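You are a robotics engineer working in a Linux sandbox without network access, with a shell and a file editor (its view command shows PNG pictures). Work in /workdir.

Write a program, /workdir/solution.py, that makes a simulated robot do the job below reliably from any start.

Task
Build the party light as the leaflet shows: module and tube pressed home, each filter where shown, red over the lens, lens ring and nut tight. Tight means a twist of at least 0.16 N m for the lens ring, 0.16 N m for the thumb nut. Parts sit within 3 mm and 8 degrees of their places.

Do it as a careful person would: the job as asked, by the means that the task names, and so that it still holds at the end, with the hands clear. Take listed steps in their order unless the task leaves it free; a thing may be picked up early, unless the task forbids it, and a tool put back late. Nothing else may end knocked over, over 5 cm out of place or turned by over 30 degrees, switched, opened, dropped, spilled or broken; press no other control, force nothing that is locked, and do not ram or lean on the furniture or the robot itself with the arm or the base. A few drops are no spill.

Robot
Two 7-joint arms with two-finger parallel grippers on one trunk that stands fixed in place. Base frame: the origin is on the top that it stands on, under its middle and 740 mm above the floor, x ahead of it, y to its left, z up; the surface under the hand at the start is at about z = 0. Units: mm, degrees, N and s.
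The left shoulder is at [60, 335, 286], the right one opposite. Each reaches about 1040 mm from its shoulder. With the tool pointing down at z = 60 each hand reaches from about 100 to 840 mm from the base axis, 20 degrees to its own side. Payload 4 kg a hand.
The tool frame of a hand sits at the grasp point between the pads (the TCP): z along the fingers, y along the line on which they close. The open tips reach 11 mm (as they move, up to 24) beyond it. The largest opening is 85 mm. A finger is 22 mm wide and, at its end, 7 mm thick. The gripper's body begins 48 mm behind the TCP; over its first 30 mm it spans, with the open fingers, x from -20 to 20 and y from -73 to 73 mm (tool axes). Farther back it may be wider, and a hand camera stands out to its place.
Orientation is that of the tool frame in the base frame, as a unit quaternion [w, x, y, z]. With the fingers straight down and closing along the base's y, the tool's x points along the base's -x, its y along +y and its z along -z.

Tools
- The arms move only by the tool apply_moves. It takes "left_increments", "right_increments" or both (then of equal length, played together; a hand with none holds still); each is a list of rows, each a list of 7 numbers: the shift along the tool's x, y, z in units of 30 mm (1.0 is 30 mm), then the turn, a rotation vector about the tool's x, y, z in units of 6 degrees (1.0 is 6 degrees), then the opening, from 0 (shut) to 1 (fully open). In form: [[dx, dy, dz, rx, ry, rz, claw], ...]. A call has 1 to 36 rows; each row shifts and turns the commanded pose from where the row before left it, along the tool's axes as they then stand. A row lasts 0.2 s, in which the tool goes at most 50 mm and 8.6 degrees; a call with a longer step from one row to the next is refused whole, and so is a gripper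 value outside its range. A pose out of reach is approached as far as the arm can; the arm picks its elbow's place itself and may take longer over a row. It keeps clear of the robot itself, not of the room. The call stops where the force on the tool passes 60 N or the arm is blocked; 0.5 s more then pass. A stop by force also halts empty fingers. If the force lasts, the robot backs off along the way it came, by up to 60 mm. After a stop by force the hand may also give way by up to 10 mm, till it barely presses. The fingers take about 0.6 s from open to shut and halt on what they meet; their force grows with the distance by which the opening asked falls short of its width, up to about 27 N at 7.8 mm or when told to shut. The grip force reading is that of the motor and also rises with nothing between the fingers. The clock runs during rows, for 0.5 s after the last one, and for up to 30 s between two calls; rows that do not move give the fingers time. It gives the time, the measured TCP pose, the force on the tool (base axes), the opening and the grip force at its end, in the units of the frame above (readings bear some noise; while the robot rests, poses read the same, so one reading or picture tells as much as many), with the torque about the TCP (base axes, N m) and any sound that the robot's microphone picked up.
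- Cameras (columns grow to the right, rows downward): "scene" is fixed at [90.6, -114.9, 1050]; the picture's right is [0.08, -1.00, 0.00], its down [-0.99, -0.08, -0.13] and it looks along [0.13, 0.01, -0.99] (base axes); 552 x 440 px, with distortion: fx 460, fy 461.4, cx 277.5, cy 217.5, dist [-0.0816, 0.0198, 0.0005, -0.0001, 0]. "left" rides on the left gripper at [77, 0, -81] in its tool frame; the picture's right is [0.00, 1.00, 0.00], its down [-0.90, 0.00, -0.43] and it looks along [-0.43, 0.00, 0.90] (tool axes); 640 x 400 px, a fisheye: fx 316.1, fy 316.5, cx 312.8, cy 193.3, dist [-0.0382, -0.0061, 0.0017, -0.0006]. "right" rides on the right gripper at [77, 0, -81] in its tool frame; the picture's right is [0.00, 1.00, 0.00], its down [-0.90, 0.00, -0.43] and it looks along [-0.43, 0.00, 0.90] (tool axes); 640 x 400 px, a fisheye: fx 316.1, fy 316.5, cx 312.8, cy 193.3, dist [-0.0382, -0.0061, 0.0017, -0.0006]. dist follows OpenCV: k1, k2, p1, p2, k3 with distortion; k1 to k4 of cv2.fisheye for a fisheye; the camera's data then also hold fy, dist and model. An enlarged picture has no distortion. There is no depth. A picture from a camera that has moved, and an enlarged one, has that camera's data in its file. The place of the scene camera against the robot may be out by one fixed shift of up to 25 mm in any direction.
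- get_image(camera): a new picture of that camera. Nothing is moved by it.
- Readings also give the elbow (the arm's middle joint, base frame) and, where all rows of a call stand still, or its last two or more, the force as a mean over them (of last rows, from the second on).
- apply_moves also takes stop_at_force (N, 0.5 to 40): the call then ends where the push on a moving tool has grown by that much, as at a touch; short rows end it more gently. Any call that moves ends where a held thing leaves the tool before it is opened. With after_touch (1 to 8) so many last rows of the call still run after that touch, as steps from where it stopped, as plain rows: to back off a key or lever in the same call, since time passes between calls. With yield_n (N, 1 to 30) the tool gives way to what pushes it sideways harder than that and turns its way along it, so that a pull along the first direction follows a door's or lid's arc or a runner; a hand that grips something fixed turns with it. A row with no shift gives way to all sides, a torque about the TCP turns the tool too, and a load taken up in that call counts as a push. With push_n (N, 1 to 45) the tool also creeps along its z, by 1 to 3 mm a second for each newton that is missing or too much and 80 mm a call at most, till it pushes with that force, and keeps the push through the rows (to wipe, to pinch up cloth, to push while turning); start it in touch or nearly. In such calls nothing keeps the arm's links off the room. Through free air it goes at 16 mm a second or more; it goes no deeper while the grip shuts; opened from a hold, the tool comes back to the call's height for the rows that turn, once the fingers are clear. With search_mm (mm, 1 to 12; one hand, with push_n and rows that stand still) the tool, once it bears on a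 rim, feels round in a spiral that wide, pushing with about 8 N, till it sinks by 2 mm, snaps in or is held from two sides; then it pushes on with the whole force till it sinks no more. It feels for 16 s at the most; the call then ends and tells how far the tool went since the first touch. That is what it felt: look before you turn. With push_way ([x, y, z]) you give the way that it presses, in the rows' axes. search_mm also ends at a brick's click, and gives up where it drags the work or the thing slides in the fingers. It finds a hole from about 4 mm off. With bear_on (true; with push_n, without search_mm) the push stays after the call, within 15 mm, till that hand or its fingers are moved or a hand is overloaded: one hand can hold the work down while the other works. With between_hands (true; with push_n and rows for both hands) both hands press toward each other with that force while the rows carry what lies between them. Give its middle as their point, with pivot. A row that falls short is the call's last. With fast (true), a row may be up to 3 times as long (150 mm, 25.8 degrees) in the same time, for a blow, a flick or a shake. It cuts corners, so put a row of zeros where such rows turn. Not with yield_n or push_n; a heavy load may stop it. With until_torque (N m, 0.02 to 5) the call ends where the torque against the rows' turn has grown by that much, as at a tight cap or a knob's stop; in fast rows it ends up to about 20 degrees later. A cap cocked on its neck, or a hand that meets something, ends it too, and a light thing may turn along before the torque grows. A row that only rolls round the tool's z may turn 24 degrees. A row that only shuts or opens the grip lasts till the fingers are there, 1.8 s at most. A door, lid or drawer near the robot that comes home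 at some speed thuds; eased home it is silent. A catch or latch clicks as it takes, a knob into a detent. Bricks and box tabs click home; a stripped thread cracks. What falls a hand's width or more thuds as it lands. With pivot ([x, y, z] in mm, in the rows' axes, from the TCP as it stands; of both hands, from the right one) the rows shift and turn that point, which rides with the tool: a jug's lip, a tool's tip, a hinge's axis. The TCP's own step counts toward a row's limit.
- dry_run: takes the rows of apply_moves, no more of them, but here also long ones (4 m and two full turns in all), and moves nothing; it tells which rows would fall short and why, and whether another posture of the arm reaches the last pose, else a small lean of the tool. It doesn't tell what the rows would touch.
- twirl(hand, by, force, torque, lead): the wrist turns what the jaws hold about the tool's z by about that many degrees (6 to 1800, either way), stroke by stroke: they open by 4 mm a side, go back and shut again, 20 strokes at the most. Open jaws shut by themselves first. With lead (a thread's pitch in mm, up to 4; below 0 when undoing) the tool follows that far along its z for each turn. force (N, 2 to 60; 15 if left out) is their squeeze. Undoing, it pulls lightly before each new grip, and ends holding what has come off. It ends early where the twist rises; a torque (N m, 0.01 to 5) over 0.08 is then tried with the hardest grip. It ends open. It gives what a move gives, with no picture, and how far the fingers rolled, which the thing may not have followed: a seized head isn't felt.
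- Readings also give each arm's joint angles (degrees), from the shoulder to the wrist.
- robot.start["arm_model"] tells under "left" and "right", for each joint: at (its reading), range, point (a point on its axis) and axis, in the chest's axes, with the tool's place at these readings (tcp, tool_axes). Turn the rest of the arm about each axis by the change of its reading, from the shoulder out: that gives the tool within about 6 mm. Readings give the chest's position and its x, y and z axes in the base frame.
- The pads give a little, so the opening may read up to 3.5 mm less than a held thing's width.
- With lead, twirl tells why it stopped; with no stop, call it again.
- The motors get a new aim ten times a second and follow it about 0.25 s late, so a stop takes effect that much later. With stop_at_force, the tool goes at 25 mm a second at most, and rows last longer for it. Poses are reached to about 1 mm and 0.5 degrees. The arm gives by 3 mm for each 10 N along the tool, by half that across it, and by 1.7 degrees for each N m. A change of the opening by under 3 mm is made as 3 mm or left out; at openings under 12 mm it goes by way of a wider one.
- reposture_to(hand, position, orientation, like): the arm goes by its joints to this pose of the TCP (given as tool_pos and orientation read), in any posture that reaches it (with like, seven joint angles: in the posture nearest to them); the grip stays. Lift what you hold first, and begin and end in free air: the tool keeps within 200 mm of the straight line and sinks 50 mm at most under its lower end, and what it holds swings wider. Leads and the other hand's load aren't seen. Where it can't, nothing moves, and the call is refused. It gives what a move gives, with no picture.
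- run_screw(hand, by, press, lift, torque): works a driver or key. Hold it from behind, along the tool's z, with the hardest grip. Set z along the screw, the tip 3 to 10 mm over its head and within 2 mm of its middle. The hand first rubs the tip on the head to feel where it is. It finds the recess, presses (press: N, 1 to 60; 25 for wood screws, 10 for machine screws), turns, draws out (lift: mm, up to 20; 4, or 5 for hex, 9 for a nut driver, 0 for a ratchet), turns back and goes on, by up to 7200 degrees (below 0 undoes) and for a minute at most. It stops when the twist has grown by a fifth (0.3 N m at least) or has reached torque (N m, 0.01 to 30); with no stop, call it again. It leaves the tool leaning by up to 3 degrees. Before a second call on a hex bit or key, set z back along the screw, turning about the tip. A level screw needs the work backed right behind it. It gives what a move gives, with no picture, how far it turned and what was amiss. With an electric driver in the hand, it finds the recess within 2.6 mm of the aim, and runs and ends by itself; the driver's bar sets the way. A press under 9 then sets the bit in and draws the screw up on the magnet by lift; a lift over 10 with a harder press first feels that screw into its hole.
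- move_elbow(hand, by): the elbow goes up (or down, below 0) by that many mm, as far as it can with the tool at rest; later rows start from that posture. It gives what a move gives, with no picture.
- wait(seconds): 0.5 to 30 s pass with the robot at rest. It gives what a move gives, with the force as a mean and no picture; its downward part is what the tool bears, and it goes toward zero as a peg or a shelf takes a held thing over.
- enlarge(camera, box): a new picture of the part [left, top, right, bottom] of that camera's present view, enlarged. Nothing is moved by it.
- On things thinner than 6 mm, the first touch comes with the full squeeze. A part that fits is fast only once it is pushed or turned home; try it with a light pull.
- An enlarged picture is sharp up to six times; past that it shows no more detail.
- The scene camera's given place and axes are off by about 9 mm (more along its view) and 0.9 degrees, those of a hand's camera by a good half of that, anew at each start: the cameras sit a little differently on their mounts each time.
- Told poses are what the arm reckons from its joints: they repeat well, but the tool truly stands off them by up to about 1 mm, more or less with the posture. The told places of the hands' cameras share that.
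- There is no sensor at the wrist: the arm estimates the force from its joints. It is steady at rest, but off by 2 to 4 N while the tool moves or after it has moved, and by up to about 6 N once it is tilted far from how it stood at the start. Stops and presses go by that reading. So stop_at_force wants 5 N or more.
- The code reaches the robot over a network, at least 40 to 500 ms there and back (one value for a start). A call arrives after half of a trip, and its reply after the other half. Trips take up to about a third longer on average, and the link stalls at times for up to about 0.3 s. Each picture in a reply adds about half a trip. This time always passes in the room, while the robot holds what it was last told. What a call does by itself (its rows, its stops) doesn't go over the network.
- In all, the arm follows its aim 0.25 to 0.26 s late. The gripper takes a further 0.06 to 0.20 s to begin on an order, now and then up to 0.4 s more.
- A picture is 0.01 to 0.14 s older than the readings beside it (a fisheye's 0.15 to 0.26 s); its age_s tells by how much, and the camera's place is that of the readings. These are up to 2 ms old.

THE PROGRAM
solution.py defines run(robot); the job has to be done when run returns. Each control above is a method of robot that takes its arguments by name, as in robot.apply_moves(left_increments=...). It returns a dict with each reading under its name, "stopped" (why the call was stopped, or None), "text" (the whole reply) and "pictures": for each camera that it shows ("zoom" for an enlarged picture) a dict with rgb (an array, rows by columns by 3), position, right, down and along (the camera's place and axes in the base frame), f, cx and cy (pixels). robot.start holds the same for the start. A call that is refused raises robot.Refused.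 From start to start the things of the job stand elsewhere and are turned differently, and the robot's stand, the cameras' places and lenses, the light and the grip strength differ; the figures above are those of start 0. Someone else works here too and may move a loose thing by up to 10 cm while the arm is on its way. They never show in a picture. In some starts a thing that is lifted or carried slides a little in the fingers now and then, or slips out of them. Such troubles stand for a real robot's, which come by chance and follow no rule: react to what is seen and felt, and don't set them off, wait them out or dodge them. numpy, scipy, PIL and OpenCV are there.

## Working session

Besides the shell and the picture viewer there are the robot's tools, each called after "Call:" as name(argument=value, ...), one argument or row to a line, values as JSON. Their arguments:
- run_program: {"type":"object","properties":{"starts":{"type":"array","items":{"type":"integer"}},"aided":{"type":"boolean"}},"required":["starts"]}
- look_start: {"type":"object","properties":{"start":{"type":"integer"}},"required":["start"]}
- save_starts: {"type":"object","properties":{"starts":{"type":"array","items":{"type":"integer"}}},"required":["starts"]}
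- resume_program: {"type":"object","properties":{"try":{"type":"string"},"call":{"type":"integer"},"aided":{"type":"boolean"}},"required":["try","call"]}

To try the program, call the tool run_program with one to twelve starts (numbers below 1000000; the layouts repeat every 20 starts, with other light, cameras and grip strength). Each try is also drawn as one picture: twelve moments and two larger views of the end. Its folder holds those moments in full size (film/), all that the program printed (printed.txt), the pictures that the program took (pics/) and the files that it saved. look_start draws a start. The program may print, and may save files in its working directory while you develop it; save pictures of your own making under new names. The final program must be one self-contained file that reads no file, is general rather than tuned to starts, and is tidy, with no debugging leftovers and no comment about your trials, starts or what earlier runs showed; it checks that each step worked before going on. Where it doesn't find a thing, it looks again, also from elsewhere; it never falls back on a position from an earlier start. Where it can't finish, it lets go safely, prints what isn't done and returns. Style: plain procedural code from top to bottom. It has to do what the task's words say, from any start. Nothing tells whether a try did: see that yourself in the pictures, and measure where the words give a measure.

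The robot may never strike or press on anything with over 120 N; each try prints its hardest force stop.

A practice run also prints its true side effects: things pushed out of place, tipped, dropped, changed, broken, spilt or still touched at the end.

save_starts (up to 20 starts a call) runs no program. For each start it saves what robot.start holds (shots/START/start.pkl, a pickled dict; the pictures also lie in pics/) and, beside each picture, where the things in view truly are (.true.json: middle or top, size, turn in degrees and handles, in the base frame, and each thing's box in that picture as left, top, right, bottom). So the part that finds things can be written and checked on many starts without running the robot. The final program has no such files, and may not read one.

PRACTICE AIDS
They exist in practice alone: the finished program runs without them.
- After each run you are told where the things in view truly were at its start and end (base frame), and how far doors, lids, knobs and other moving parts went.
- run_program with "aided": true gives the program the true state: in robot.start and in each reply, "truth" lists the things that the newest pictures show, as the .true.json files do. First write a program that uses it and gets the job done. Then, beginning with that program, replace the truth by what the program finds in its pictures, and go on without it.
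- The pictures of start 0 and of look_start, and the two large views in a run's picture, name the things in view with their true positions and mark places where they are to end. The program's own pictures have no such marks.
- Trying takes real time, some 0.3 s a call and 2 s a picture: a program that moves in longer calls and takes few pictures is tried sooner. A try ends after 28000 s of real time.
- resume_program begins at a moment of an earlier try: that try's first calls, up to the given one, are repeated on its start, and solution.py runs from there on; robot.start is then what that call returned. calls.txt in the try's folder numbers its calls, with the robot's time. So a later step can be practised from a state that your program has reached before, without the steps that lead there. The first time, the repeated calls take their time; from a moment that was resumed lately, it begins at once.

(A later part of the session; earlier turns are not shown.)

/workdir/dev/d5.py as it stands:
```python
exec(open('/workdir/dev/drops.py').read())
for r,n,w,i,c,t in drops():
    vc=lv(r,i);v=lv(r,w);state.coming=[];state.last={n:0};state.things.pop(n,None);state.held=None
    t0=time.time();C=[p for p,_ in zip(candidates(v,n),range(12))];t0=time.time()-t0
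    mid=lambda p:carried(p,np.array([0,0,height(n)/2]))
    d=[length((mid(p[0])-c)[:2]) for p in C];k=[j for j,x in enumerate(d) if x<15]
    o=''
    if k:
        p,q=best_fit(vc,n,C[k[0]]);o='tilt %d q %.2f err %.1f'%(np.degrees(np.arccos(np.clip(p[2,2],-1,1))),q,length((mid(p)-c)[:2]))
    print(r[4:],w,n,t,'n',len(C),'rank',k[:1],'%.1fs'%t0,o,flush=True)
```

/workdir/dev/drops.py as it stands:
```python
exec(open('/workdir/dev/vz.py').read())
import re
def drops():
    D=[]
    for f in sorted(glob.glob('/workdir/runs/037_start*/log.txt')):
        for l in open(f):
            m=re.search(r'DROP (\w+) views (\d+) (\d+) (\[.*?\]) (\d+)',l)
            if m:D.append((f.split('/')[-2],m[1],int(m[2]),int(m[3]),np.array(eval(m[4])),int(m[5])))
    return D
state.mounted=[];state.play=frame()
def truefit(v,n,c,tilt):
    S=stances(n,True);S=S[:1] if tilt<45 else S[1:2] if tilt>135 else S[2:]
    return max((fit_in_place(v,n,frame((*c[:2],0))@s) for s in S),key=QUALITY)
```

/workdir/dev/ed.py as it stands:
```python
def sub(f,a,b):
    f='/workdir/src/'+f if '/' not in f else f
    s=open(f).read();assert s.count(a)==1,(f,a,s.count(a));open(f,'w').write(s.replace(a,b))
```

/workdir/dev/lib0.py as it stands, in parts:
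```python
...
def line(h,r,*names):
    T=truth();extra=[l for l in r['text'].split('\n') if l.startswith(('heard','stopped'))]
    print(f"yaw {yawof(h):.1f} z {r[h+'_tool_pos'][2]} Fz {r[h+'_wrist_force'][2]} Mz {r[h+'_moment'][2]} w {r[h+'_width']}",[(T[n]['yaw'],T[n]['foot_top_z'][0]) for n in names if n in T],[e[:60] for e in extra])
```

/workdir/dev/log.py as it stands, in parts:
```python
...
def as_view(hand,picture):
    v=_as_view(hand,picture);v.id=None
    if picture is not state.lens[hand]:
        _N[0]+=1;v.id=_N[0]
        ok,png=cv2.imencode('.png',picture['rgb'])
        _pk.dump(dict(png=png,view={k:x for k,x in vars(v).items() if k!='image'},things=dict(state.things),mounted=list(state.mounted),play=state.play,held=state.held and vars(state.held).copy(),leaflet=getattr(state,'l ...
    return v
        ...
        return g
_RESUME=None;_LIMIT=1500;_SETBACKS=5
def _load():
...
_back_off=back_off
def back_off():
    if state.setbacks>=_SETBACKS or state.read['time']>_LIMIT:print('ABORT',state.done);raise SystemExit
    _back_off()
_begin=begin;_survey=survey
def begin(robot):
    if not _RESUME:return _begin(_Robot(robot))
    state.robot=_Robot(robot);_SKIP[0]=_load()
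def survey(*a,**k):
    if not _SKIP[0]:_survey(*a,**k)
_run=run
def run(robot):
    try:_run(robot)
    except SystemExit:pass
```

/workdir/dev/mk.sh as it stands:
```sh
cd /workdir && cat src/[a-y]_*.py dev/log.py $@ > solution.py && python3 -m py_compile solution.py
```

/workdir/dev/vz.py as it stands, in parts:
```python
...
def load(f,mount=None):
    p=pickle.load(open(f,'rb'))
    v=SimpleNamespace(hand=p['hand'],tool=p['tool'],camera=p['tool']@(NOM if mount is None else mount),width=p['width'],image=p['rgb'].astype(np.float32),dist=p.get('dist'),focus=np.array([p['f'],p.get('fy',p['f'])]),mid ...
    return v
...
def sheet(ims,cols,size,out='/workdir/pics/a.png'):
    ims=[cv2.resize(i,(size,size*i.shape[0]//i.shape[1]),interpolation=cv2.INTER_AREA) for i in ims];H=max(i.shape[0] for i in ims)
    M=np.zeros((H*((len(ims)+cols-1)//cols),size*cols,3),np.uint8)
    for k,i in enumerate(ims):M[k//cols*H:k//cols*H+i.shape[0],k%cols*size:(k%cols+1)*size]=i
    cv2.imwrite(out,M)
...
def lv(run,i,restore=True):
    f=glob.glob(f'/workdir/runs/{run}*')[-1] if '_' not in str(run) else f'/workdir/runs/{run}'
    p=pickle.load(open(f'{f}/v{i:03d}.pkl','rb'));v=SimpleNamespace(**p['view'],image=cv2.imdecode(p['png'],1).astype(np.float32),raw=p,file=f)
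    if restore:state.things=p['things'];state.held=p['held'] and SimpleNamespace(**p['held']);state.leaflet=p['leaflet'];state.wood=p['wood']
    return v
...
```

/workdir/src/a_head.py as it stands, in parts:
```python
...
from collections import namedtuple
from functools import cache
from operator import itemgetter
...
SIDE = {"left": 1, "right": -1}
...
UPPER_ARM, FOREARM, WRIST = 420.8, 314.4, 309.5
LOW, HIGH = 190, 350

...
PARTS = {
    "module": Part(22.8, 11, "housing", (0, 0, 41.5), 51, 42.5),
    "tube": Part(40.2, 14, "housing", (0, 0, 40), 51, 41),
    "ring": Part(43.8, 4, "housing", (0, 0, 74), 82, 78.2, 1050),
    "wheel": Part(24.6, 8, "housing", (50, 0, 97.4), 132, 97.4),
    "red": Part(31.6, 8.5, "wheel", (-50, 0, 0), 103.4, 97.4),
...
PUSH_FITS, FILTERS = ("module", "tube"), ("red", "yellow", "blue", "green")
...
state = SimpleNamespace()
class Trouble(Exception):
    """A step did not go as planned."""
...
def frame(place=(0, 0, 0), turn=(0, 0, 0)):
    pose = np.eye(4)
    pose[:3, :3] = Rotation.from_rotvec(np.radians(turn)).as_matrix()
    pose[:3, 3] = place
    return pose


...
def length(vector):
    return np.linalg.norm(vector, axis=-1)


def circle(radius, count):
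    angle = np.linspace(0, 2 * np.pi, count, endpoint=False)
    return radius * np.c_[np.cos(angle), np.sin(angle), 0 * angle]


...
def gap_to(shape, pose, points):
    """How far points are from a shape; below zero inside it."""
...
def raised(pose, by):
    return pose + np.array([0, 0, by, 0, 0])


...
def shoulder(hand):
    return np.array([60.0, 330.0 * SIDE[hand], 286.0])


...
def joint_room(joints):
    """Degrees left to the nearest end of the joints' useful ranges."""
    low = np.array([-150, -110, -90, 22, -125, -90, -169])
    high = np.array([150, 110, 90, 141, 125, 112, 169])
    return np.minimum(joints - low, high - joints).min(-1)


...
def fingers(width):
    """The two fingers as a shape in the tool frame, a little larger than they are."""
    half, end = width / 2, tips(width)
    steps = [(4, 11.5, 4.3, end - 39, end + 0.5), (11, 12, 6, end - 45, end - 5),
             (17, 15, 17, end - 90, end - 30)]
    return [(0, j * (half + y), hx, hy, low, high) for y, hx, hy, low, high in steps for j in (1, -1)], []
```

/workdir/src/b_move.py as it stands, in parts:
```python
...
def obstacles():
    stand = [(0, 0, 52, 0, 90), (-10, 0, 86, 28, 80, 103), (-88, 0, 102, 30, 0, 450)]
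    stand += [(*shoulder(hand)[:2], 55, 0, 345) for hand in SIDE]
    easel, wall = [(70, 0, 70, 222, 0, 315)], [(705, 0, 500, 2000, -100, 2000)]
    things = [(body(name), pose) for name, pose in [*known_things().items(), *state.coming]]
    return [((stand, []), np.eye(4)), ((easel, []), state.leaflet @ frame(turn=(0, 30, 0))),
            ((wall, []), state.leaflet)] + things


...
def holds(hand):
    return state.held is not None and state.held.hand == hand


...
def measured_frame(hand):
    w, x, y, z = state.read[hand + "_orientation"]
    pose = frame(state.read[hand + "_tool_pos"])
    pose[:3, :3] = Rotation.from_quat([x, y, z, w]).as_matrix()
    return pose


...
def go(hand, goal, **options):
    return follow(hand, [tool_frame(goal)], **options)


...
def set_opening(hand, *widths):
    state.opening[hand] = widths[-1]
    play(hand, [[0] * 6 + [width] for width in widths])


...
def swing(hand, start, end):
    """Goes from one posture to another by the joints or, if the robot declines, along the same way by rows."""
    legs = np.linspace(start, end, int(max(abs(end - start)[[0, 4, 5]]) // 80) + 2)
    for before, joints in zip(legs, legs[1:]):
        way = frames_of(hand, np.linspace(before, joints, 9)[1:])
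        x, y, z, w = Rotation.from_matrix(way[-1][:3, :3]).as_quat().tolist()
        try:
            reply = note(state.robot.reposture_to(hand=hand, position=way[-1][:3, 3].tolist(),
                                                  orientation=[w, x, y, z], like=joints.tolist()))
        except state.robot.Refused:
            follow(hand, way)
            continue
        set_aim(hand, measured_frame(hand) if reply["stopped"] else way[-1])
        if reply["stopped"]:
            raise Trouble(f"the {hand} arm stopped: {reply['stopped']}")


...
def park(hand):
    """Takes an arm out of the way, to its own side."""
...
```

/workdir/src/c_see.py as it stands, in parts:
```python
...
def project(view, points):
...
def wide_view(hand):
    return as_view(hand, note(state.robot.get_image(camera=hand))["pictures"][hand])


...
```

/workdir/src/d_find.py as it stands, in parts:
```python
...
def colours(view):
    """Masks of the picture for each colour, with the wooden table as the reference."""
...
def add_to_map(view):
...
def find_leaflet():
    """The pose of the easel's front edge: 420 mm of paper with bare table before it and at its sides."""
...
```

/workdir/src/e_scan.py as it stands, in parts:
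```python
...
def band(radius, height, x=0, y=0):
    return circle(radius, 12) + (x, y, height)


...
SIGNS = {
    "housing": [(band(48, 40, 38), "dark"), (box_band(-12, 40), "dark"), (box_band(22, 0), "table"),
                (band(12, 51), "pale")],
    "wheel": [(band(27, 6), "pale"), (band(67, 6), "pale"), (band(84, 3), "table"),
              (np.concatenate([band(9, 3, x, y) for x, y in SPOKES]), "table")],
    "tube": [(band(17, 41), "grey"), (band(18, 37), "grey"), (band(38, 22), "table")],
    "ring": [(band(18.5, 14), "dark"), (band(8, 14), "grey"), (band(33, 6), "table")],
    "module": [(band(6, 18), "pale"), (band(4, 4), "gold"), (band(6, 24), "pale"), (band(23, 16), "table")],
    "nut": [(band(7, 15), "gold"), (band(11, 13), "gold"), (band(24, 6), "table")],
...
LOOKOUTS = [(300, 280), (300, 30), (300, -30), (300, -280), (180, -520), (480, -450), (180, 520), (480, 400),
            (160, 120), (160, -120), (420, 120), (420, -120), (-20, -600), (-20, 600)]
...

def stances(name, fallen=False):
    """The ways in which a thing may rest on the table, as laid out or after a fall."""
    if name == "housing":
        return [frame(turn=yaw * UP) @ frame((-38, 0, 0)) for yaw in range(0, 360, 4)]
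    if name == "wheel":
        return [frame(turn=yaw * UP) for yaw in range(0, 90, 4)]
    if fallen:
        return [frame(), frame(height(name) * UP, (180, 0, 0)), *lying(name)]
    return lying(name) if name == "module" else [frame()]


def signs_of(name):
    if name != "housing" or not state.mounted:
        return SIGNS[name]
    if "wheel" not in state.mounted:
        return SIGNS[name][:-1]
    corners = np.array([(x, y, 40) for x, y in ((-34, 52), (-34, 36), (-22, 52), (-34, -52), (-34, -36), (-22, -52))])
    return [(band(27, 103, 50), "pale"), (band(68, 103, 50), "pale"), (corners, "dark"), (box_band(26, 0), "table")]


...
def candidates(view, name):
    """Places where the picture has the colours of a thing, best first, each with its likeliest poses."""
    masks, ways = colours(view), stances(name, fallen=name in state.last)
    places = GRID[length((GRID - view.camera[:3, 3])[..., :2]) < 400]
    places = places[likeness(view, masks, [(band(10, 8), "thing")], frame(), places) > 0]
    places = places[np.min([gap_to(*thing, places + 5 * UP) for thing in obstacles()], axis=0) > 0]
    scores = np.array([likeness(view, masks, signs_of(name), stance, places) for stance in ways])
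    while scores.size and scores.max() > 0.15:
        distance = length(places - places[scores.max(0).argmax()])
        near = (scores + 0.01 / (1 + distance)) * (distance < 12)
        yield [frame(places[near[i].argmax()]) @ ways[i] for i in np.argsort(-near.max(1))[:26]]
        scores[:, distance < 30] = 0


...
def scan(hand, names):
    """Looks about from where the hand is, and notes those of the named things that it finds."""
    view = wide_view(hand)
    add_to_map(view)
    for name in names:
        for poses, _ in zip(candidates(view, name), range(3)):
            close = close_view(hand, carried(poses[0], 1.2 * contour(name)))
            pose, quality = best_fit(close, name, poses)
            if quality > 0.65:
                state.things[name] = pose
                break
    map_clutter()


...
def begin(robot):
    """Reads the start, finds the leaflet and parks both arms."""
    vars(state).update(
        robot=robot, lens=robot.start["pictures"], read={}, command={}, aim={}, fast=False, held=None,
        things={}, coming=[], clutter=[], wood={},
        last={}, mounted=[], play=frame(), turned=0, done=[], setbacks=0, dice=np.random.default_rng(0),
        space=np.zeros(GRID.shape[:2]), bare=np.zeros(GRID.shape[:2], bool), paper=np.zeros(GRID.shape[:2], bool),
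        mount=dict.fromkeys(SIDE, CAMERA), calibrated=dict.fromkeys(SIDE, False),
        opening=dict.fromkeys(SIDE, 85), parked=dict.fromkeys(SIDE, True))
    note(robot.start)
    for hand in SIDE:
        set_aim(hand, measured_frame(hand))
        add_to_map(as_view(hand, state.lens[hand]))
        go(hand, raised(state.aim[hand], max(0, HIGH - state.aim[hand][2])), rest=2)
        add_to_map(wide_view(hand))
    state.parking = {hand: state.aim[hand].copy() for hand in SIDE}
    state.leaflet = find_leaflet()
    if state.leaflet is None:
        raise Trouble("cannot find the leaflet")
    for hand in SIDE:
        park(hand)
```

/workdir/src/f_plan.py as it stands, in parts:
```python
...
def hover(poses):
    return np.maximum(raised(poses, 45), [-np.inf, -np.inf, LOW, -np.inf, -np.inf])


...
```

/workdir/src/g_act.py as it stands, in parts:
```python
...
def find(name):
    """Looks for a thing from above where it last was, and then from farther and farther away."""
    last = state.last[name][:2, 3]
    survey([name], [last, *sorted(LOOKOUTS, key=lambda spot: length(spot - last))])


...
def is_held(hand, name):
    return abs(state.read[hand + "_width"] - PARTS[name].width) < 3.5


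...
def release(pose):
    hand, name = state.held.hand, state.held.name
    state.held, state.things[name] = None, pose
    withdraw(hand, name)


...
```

View /workdir/pics/a.png

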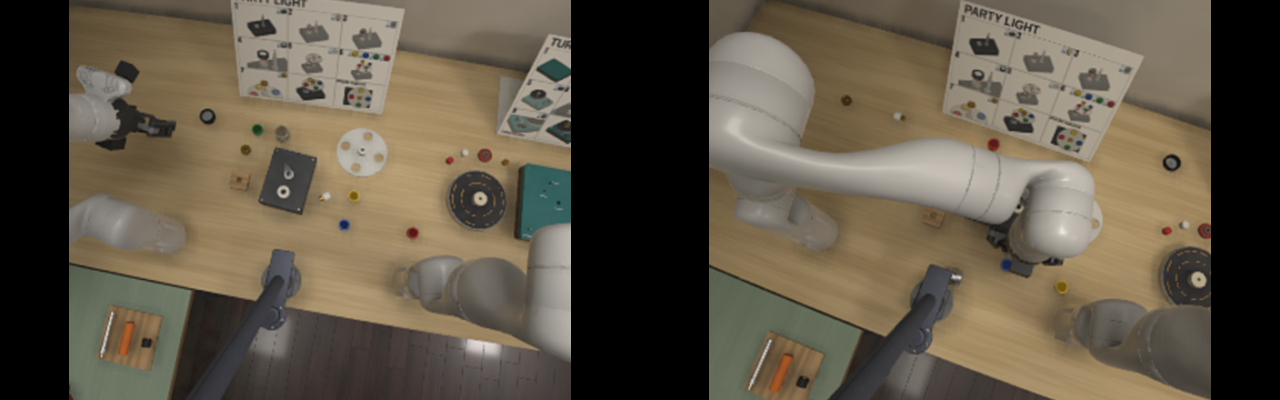

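```bash
cd /workdir; ls shots | head -50 | tr '\n' ' '; cat > /tmp/t.py <<'EOF'
exec(open('/workdir/dev/vz.py').read())
ims=[]
for s in range(20):
    S=pickle.load(open(f'/workdir/shots/{s}/start.pkl','rb'));p=S['pictures']['scene']
    X,Y=np.meshgrid(np.arange(900,-300,-5.),np.arange(1000,-1000,-5.),indexing='ij');P=np.stack([X,Y,0*X],-1).reshape(-1,3)
    R=np.array([p['right'],p['down'],p['along']]);c=(P-p['position'])@R.T
    px=cv2.projectPoints(c,np.zeros(3),np.zeros(3),np.array([[p['f'],0,p['cx']],[0,p['fy'],p['cy']],[0,0,1]]),np.array(p['dist']))[0].reshape(*X.shape,2).astype(np.float32)
    im=cv2.remap(p['rgb'][...,::-1],px[...,0],px[...,1],cv2.INTER_LINEAR)
    for h in ('left','right'):
        q=S['pictures'][h];cam=np.eye(4);cam[:3,:3]=np.array([q['right'],q['down'],q['along']]).T;cam[:3,3]=q['position']
        v=SimpleNamespace(camera=cam,dist=q['dist'],focus=np.array([q['f'],q['fy']]),middle=np.array([q['cx'],q['cy']]))
        pp=project(v,P).reshape(*X.shape,2).astype(np.float32);i2=cv2.remap(q['rgb'][...,::-1],pp[...,0],pp[...,1],cv2.INTER_LINEAR)
        m=im.sum(-1)==0;im[m]=i2[m]
    for y in (800,600,-600,-800):cv2.line(im,(int((1000-y)/5),0),(int((1000-y)/5),300),(255,255,0),1)
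    cv2.putText(im,str(s),(180,20),0,.6,(255,255,0),2);ims.append(im)
sheet(ims,4,400)
EOF
python3 /tmp/t.py
```

```text
0 1 10 11 12 13 14 15 16 17 18 19 2 20 21 22 23 24 25 26 27 28 29 3 30 31 32 33 34 35 36 37 38 39 4 5 6 7 8 9 
```

View /workdir/pics/a.png

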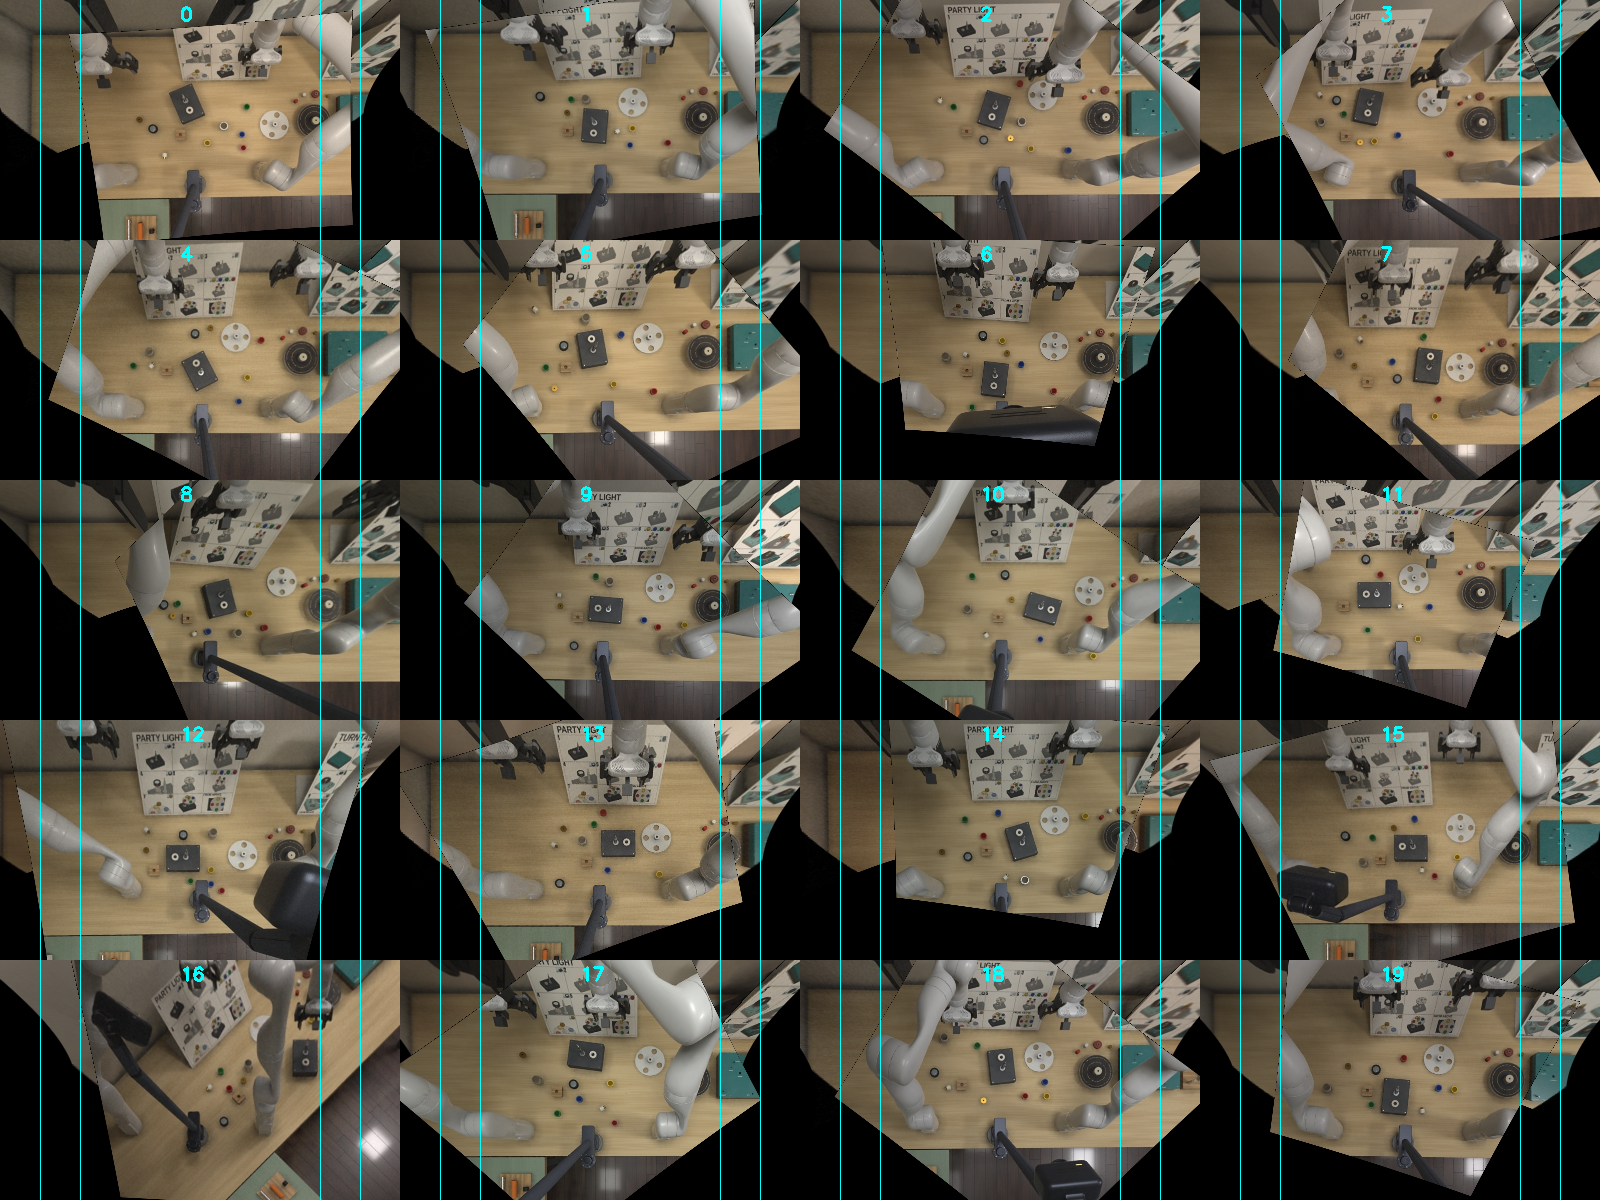

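```bash
cd /workdir; cat > /tmp/e.py <<'EOF'
exec(open('/workdir/dev/ed.py').read())
sub('b_move.py','''    stand += [(*shoulder(hand)[:2], 55, 0, 345) for hand in SIDE]
''','''    stand += [(*shoulder(hand)[:2], 55, 0, 345) for hand in SIDE]
    stand += [(0, side * (BOUNDS + 500), 2000, 500, -100, 2000) for side in SIDE.values()]
''')
sub('a_head.py','LOW, HIGH = 190, 350','LOW, HIGH, BOUNDS = 190, 350, 820')
sub('e_scan.py','"module": [(band(6, 18), "pale")','"module": [(band(9, 18), "pale")')
sub('e_scan.py','''def stances(name, fallen=False):''','''def may_have_fallen(name):
    return name in state.last and name not in ("housing", "wheel")


def stances(name, fallen=False):''')
sub('e_scan.py','''    if name != "housing" or not state.mounted:
        return SIGNS[name]
''','''    if may_have_fallen(name):
        return [SIGNS[name][0], SIGNS[name][-1]]
    if name != "housing" or not state.mounted:
        return SIGNS[name]
''')
sub('e_scan.py','''    masks, ways = colours(view), stances(name, fallen=name in state.last)
''','''    masks, fallen = colours(view), may_have_fallen(name)
    ways = stances(name, fallen)
''')
sub('e_scan.py','signs_of(name), stance, places) for stance in ways])','signs_of(name), frame() if fallen else way, places) for way in ways])')
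EOF
python3 /tmp/e.py; python3 dev/d5.py
```

```text
start1 27 ring 0 n 12 rank [0] 0.6s tilt 0 q 0.97 err 0.1
start1 31 red 0 n 1 rank [0] 0.4s tilt 0 q 0.96 err 0.5
start1 35 nut 0 n 1 rank [0] 0.4s tilt 0 q 0.95 err 0.4
start1 39 tube 0 n 12 rank [] 0.5s 
start1 44 ring 180 n 12 rank [0] 0.5s tilt 180 q 0.81 err 1.4
start1 48 red 0 n 1 rank [0] 0.3s tilt 0 q 0.91 err 1.1
start1 52 nut 180 n 1 rank [0] 0.3s tilt 180 q 0.87 err 0.2
start1 56 tube 90 n 12 rank [0] 0.5s tilt 89 q 0.66 err 0.6
start1 60 module 180 n 3 rank [0] 0.3s tilt 180 q 0.97 err 1.0
start1 65 red 180 n 1 rank [0] 0.4s tilt 180 q 0.86 err 0.3
start1 71 nut 180 n 2 rank [0] 0.3s tilt 180 q 0.90 err 0.2
start13 28 module 180 n 9 rank [0] 0.3s tilt 180 q 0.94 err 0.9
start13 32 ring 0 n 12 rank [0] 0.6s tilt 0 q 0.89 err 0.8
start13 36 blue 180 n 1 rank [0] 0.3s tilt 180 q 0.76 err 1.1
start13 40 tube 90 n 12 rank [1] 0.8s tilt 89 q 0.50 err 2.8
start13 44 nut 0 n 2 rank [0] 0.4s tilt 0 q 0.97 err 0.7
start13 50 module 180 n 12 rank [0] 0.2s tilt 180 q 1.00 err 1.0
start13 54 ring 180 n 12 rank [0] 0.7s tilt 180 q 0.86 err 1.0
start13 60 blue 0 n 1 rank [0] 0.4s tilt 0 q 0.88 err 1.4
start13 64 nut 180 n 2 rank [0] 0.4s tilt 180 q 0.72 err 1.0
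start13 70 module 90 n 12 rank [0] 0.3s tilt 89 q 0.93 err 1.5
start13 80 nut 180 n 1 rank [0] 0.2s tilt 180 q 0.80 err 0.8
start14 30 ring 0 n 12 rank [0] 0.3s tilt 0 q 0.98 err 0.6
start14 36 module 0 n 12 rank [0] 0.7s tilt 0 q 0.83 err 1.6
start14 40 nut 180 n 1 rank [0] 0.3s tilt 180 q 0.89 err 1.8
start14 44 tube 180 n 12 rank [0] 0.3s tilt 180 q 0.77 err 1.8
start14 48 yellow 0 n 2 rank [] 0.4s 
start14 52 ring 180 n 12 rank [5] 0.5s tilt 180 q 0.71 err 1.9
start14 56 module 90 n 12 rank [1] 0.7s tilt 89 q 0.75 err 2.1
start14 62 nut 180 n 1 rank [0] 0.3s tilt 180 q 0.87 err 1.9
start14 68 tube 29 n 12 rank [0] 0.9s tilt 180 q 0.52 err 3.0
start14 72 yellow 180 n 2 rank [0] 0.3s tilt 180 q 0.85 err 1.8
start14 79 module 91 n 6 rank [] 0.3s 
start14 85 nut 90 n 2 rank [0] 0.2s tilt 89 q 0.84 err 2.5
start17 25 red 0 n 1 rank [0] 0.3s tilt 0 q 0.94 err 0.7
start17 29 tube 180 n 12 rank [0] 0.8s tilt 180 q 0.72 err 1.0
start17 37 ring 0 n 12 rank [0] 0.4s tilt 0 q 0.97 err 0.9
start17 41 red 180 n 0 rank [] 0.3s 
start17 47 tube 90 n 12 rank [1] 0.4s tilt 89 q 0.82 err 0.8
start17 51 nut 110 n 0 rank [] 0.3s 
start17 55 ring 180 n 12 rank [0] 0.4s tilt 180 q 0.89 err 0.2
start3 45 module 90 n 12 rank [0] 0.3s tilt 89 q 0.84 err 0.7
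start3 49 ring 180 n 12 rank [0] 0.3s tilt 180 q 0.78 err 1.9
start3 53 nut 168 n 1 rank [0] 0.4s tilt 180 q 0.70 err 1.1
start3 57 tube 90 n 6 rank [] 0.4s 
start3 63 module 180 n 1 rank [0] 0.3s tilt 180 q 0.93 err 1.0
start3 69 ring 180 n 12 rank [] 0.6s 
start3 76 module 180 n 12 rank [0] 0.9s tilt 180 q 0.92 err 0.7
start6 28 module 90 n 11 rank [1] 0.4s tilt 89 q 0.92 err 0.3
start6 32 red 180 n 2 rank [0] 0.3s tilt 180 q 0.86 err 1.3
start6 40 red 180 n 3 rank [1] 0.4s tilt 0 q 0.65 err 3.2
```

```bash
cd /workdir; cat > /tmp/t.py <<'EOF'
exec(open('/workdir/dev/drops.py').read())
ims=[]
for r,n,w,i,c,t in drops():
    if (r[9:],w) in [('1',39),('14',48),('14',79),('17',41),('17',51),('3',57),('3',69),('6',40),('13',40)]:
        v=lv(r,w);state.coming=[];state.things.pop(n,None);px=project(v,c);im=v.image[...,::-1].astype(np.uint8).copy()
        cv2.circle(im,tuple(px.astype(int).tolist()),25,(0,255,255),1)
        g=min(gap_to(*o,np.r_[c[:2],5]) for o in obstacles())
        cv2.putText(im,f'{n} {t} {c} gap {g:.0f} d {length((c-v.camera[:3,3])[:2]):.0f}',(4,20),0,.6,(255,255,0),2);ims.append(im)
sheet(ims,3,533)
EOF
python3 /tmp/t.py
```

```text
(no output)
```

View /workdir/pics/a.png

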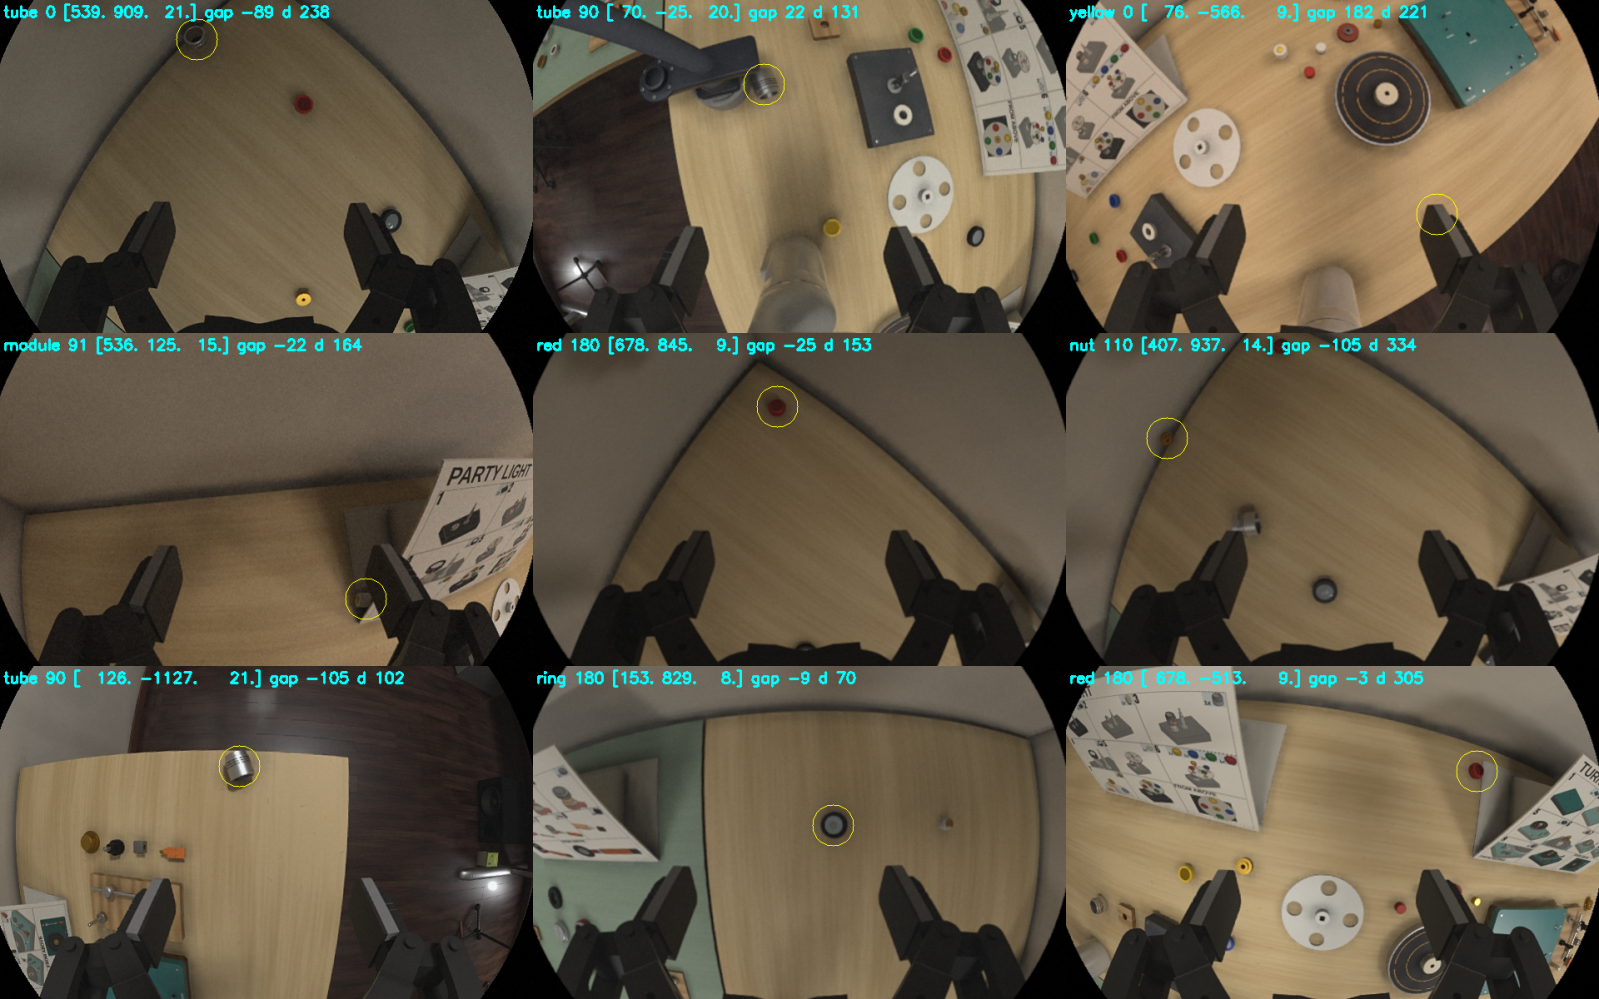

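```bash
cd /workdir; grep -c REFUSED runs/03[67]*/log.txt; cat > /tmp/e.py <<'EOF'
exec(open('/workdir/dev/ed.py').read())
s=open('/workdir/src/g_act.py').read()
a=s.index('def back_off')
s=s[:a]+'''def back_off():
    """After a setback: opens fingers that hold nothing, lifts the hands and unwinds the arms."""
    if state.held and not is_held(state.held.hand, state.held.name):
        state.last[state.held.name], state.held = measured_frame(state.held.hand), None
    for hand in SIDE:
        if not holds(hand) and state.opening[hand] == 0:
            set_opening(hand, min(85, max(30, state.read[hand + "_width"] + 10)))
        if state.aim[hand][2] < LOW + 20:
            with suppress(Trouble):
                go(hand, hover(state.aim[hand]), step=15)
        joints = np.array(state.read[hand + "_joint angles"])
        if abs(joints[2]) > 60 or joint_room(joints) < -5:
            swing(hand, joints, np.array([joints[0], 18, 0, 72, 0, 90, joints[6]]))


def persist(action, name):
    """Tries a step again after each setback, a limited number of times."""
    for state.setbacks in range(8):
        try:
            if state.setbacks:
                back_off()
            if "housing" not in state.things:
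                find("housing")
            return action(name)
        except (Trouble, state.robot.Refused) as trouble:
            print(f"Setback: {trouble}")
    raise Trouble(f"gave up on the {name}")


def build():
    get_ready()
    survey(list(SIGNS), LOOKOUTS, least=3)
    for name in PARTS:
        if name in PUSH_FITS:
            state.fast = False
        if name == "wheel":
            for other in filter(gets_shut_in, list(PARTS)[4:]):
                persist(shift, other)
        if name == "nut":
            persist(align, "wheel")
        persist(mount, name)
        state.things.pop(name, None)
        state.mounted.append(name)
        if PARTS[name].thread:
            state.turned = 0
            persist(tighten, name)
        state.done.append(name)


def let_go():
    """Lowers the held part until it touches, and opens the fingers."""
    hand = state.held.hand
    go(hand, raised(state.aim[hand], -state.aim[hand][2]), step=5, stop_at_force=6)
    release(measured_frame(hand) @ state.held.pose)


def clear_hands():
    """Sets down what is still held and parks the arms."""
    for set_down in (put_down, put_down, let_go):
        with suppress(Trouble, state.robot.Refused):
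            back_off()
            if state.held:
                set_down() if "housing" in state.things else let_go()
            for hand in SIDE:
                if not state.parked[hand] and state.leaflet is not None:
                    park(hand)
            return


def run(robot):
    begin(robot)
    try:
        build()
    except (Trouble, robot.Refused) as trouble:
        print(f"Stopped: {trouble}. Not done: {', '.join(name for name in PARTS if name not in state.done)}")
    clear_hands()
    print("done", state.done)
'''
open('/workdir/src/g_act.py','w').write(s)
sub('a_head.py','from functools import cache','from contextlib import suppress\nfrom functools import cache')
sub('e_scan.py','''    """Reads the start, finds the leaflet and parks both arms."""
''','')
sub('e_scan.py','things={}, coming=[], clutter=[], wood={},','things={}, coming=[], clutter=[], wood={}, leaflet=None,')
sub('e_scan.py','''        add_to_map(as_view(hand, state.lens[hand]))
        go(hand, raised(state.aim[hand], max(0, HIGH - state.aim[hand][2])), rest=2)
        add_to_map(wide_view(hand))
    state.parking = {hand: state.aim[hand].copy() for hand in SIDE}
    state.leaflet = find_leaflet()
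    if state.leaflet is None:
        raise Trouble("cannot find the leaflet")
    for hand in SIDE:
''','''        add_to_map(as_view(hand, state.lens[hand]))


def get_ready():
    """Finds the leaflet's easel, from higher up and with the hands turned if need be, and parks both arms."""
    for level, turn in ((HIGH, 0), (HIGH + 70, 45), (HIGH + 70, -90)):
        for hand in SIDE:
            with suppress(Trouble):
                go(hand, state.aim[hand] + [0, 0, max(0, level - state.aim[hand][2]), turn * SIDE[hand], 0], rest=2)
            add_to_map(wide_view(hand))
        state.leaflet = find_leaflet()
        if state.leaflet is not None:
            break
    else:
        raise Trouble("cannot find the leaflet")
    state.parking = dict(state.aim)
    for hand in SIDE:
''')
sub('e_scan.py','zip(candidates(view, name), range(3))','zip(candidates(view, name), range(4))')
sub('/workdir/dev/log.py','''def survey(*a,**k):''','''_get_ready=get_ready
def get_ready():
    if not _SKIP[0]:_get_ready()
def survey(*a,**k):''')
sub('/workdir/dev/log.py','_LIMIT=1500;_SETBACKS=5','_LIMIT=1900;_SETBACKS=7')
EOF
python3 /tmp/e.py; sh dev/mk.sh; cat dev/m2.py; cat dev/mock.py | head -60
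```

```text
runs/036_start0/log.txt:0
runs/036_start2/log.txt:0
runs/036_start4/log.txt:0
runs/036_start7/log.txt:1
runs/036_start8/log.txt:0
runs/036_start9/log.txt:1
runs/037_start1/log.txt:1
runs/037_start13/log.txt:0
runs/037_start14/log.txt:1
runs/037_start17/log.txt:1
runs/037_start3/log.txt:0
runs/037_start6/log.txt:0
exec(open('/workdir/dev/vz.py').read());exec(open('/workdir/dev/mock.py').read())
def world(s):
    r=Mock(s);global wide_view
    wide_view=lambda hand:SimpleNamespace(**{**vars(as_view(hand,r.start['pictures'][hand])),'camera':CAM[hand]})
    state.read=r.start;CAM={h:measured_frame(h)@CAMERA for h in SIDE};begin(r);T=truth(s)
    state.things={n:true_pose(T,n) for n in LONG}
    state.bare=(GRID[...,0]>-100)
    for k,t in T.items():
        if k not in LONG.values() and k!='leaflet':state.bare&=length(GRID[...,:2]-t['centre'][:2])>t['size'][0]/2
    state.space=CELL*distance_transform_edt(state.bare);map_clutter();return T
for s in map(int,sys.argv[1:]):
  for mh in ([None] if not os.environ.get('MH') else range(0,360,45)):
    T=world(s);t=time.time();out=[]
    if mh is not None:state.things['module']=frame((*T['led module']['centre'][:2],11.5),(0,0,mh))@frame(turn=(0,90,0))@frame((0,0,-14))
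    for n in PARTS:
        try:
            if n=='wheel':
                for m in list(PARTS)[4:]:
                    if gets_shut_in(m):
                        S=way_station(m);c,h,g,p=plan_move(m,state.things[m],S);out.append(f'<{m} {h[0]}{p[4]:.0f} {c:.0f}>{S[0,3]:.0f},{S[1,3]:.0f}>');state.things[m]=S
            c,h,g,p=plan_move(n,state.things[n],rest_of(n));pre=''
            if c==np.inf:
                S=way_station(n);c,h,g,p=plan_move(n,state.things[n],S);pre=f'[{h[0]}{p[4]:.0f} {c:.0f}>{S[0,3]:.0f},{S[1,3]:.0f}]';state.things[n]=S
                c,h,g,p=plan_move(n,state.things[n],rest_of(n))
            out.append(f'{n[:3]}{pre}:{h[0]}{p[4]:.0f}({c:.0f})')
            state.things.pop(n)
            if n in('ring','nut'):h,p,sw=screwing_range(n);out.append(f'{h[0]}sw{sw}')
        except Trouble as e:out.append('!!'+str(e));state.things.pop(n)
        state.mounted.append(n)
        if mh is not None:break
    print(s,*out,round(time.time()-t))
import pickle,json,glob,numpy as np
from scipy.spatial.transform import Rotation as Rot
def truth(s):
    T={}
    for k in (s%20,s%20+20):
      for f in sorted(glob.glob(f'/workdir/shots/{k}/pics/*.true.json')):
        for t in json.load(open(f))['things']: T.setdefault(t['name'],t)
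    return T
class Mock:
    class Refused(Exception):pass
    def __init__(s,n):
        s.start=pickle.load(open(f'/workdir/shots/{n}/start.pkl','rb'));s.start['truth']=list(truth(n).values());s.r=dict(s.start);s.rows=0
    def get(s,h):
        q=s.r[h+'_orientation'];return np.array(s.r[h+'_tool_pos'],float),Rot.from_quat([*q[1:],q[0]])
    def put(s,h,p,R):
        q=R.as_quat();s.r[h+'_orientation']=[q[3],*q[:3]];s.r[h+'_tool_pos']=list(p)
    def apply_moves(s,**k):
        for h in('left','right'):
            rows=k.get(h+'_increments',[]);assert len(rows)<=36
            for row in rows:
                assert np.linalg.norm(row[:3])*30<=50 and (np.linalg.norm(row[3:6])*6<=8.6 or np.linalg.norm(row[:5])<1e-6),row
                p,R=s.get(h);s.put(h,p+R.apply(row[:3])*30,R*Rot.from_rotvec(np.array(row[3:6])*6,degrees=True));s.r[h+'_width']=row[6]*85;s.rows+=1
        return dict(s.r)
    def reposture_to(s,hand,position,orientation,like):
        s.r[hand+'_tool_pos']=position;s.r[hand+'_orientation']=orientation;s.r[hand+'_joint angles']=like;return dict(s.r)
    def get_image(s,camera):return dict(s.r)
    def enlarge(s,camera,box):return dict(pictures=dict(zoom=s.r['pictures'][camera]))
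```

```bash
cd /workdir; sed -i 's/;begin(r);T=truth(s)/;begin(r);get_ready();T=truth(s)/' dev/m2.py; sed -i "s/    def enlarge/    text=''\n    def enlarge/" dev/mock.py; time python3 dev/m2.py 0 16 10 2>&1 | tail; grep -B3 -A3 REFUSED runs/036_start[79]/log.txt | cut -c1-150
```

```text
0 mod[r0 -110>371,-124]:r-35(-6) tub:l0(-86) rin:r0(-109) lsw120 whe:l20(-58) red:l0(-100) yel:l0(-99) blu:l0(-100) gre:l0(-94) nut:r0(-109) lsw280 5
16 mod:l-25(-6) tub:r0(-69) rin:r-20(-31) rsw120 whe:r0(-93) red:r10(-69) yel:r0(-100) blu:r0(-100) gre:r0(-95) nut:r10(-74) rsw280 2
10 mod[r-10 -86>371,-244]:r45(49) tub:l-10(-56) rin:l0(-110) lsw120 whe:r10(-55) red:l20(-67) yel:r-30(3) blu:l0(-89) gre:l0(-100) nut:l0(-110) lsw280 4
runs/036_start7/log.txt- 220.0 mount module
runs/036_start7/log.txt- 220.0 put_down
runs/036_start7/log.txt- 220.0 travel left [380.1  33.  190.  270.   25.1]
runs/036_start7/log.txt: 220.0    REFUSED reposture_to it found no way there; nothing moved
runs/036_start7/log.txt- 227.4   truth module ([380.0, 14.0, 169.0], -174.0, 89, [156.0, 183.0])
runs/036_start7/log.txt- 227.4   fit 26 module [380.1   1.4 171.7] moved [ 0.1 -0.4  0.2] [ 0.4  0.  -0. ] q 0.72
runs/036_start7/log.txt- 227.4   fit 26 module [380.    1.7 169.3] moved [-0.1  0.3 -2.4] [-0.6 -0.   0. ] q 0.81
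--
runs/036_start9/log.txt- 112.6   truth module ([304.0, 217.0, 12.0], 10.0, 90, [0.0, 23.0])
runs/036_start9/log.txt- 112.6   fit 27 module [305.2 229.8  11.4] moved [1.8 1.  0. ] [ 0.  -0.   0.5] q 0.88
runs/036_start9/log.txt- 121.4 travel right [248.2  14.6 190.  156.   65. ]
runs/036_start9/log.txt: 121.4    REFUSED reposture_to it found no way there; nothing moved
runs/036_start9/log.txt- 131.2   truth module ([232.0, 21.0, 173.0], -23.0, 0, [159.0, 187.0])
runs/036_start9/log.txt- 131.2   fit 28 module [232.2  21.4 158.4] moved [ 0.2 -0.  -0.4] [0.  0.1 0. ] q 0.95
runs/036_start9/log.txt- 131.2   fit 28 module [231.7  21.6 157.6] moved [-0.5  0.2 -0.8] [0.2 0.4 0. ] q 1.00
real	0m23.287s
user	0m23.197s
sys	0m0.213s
```

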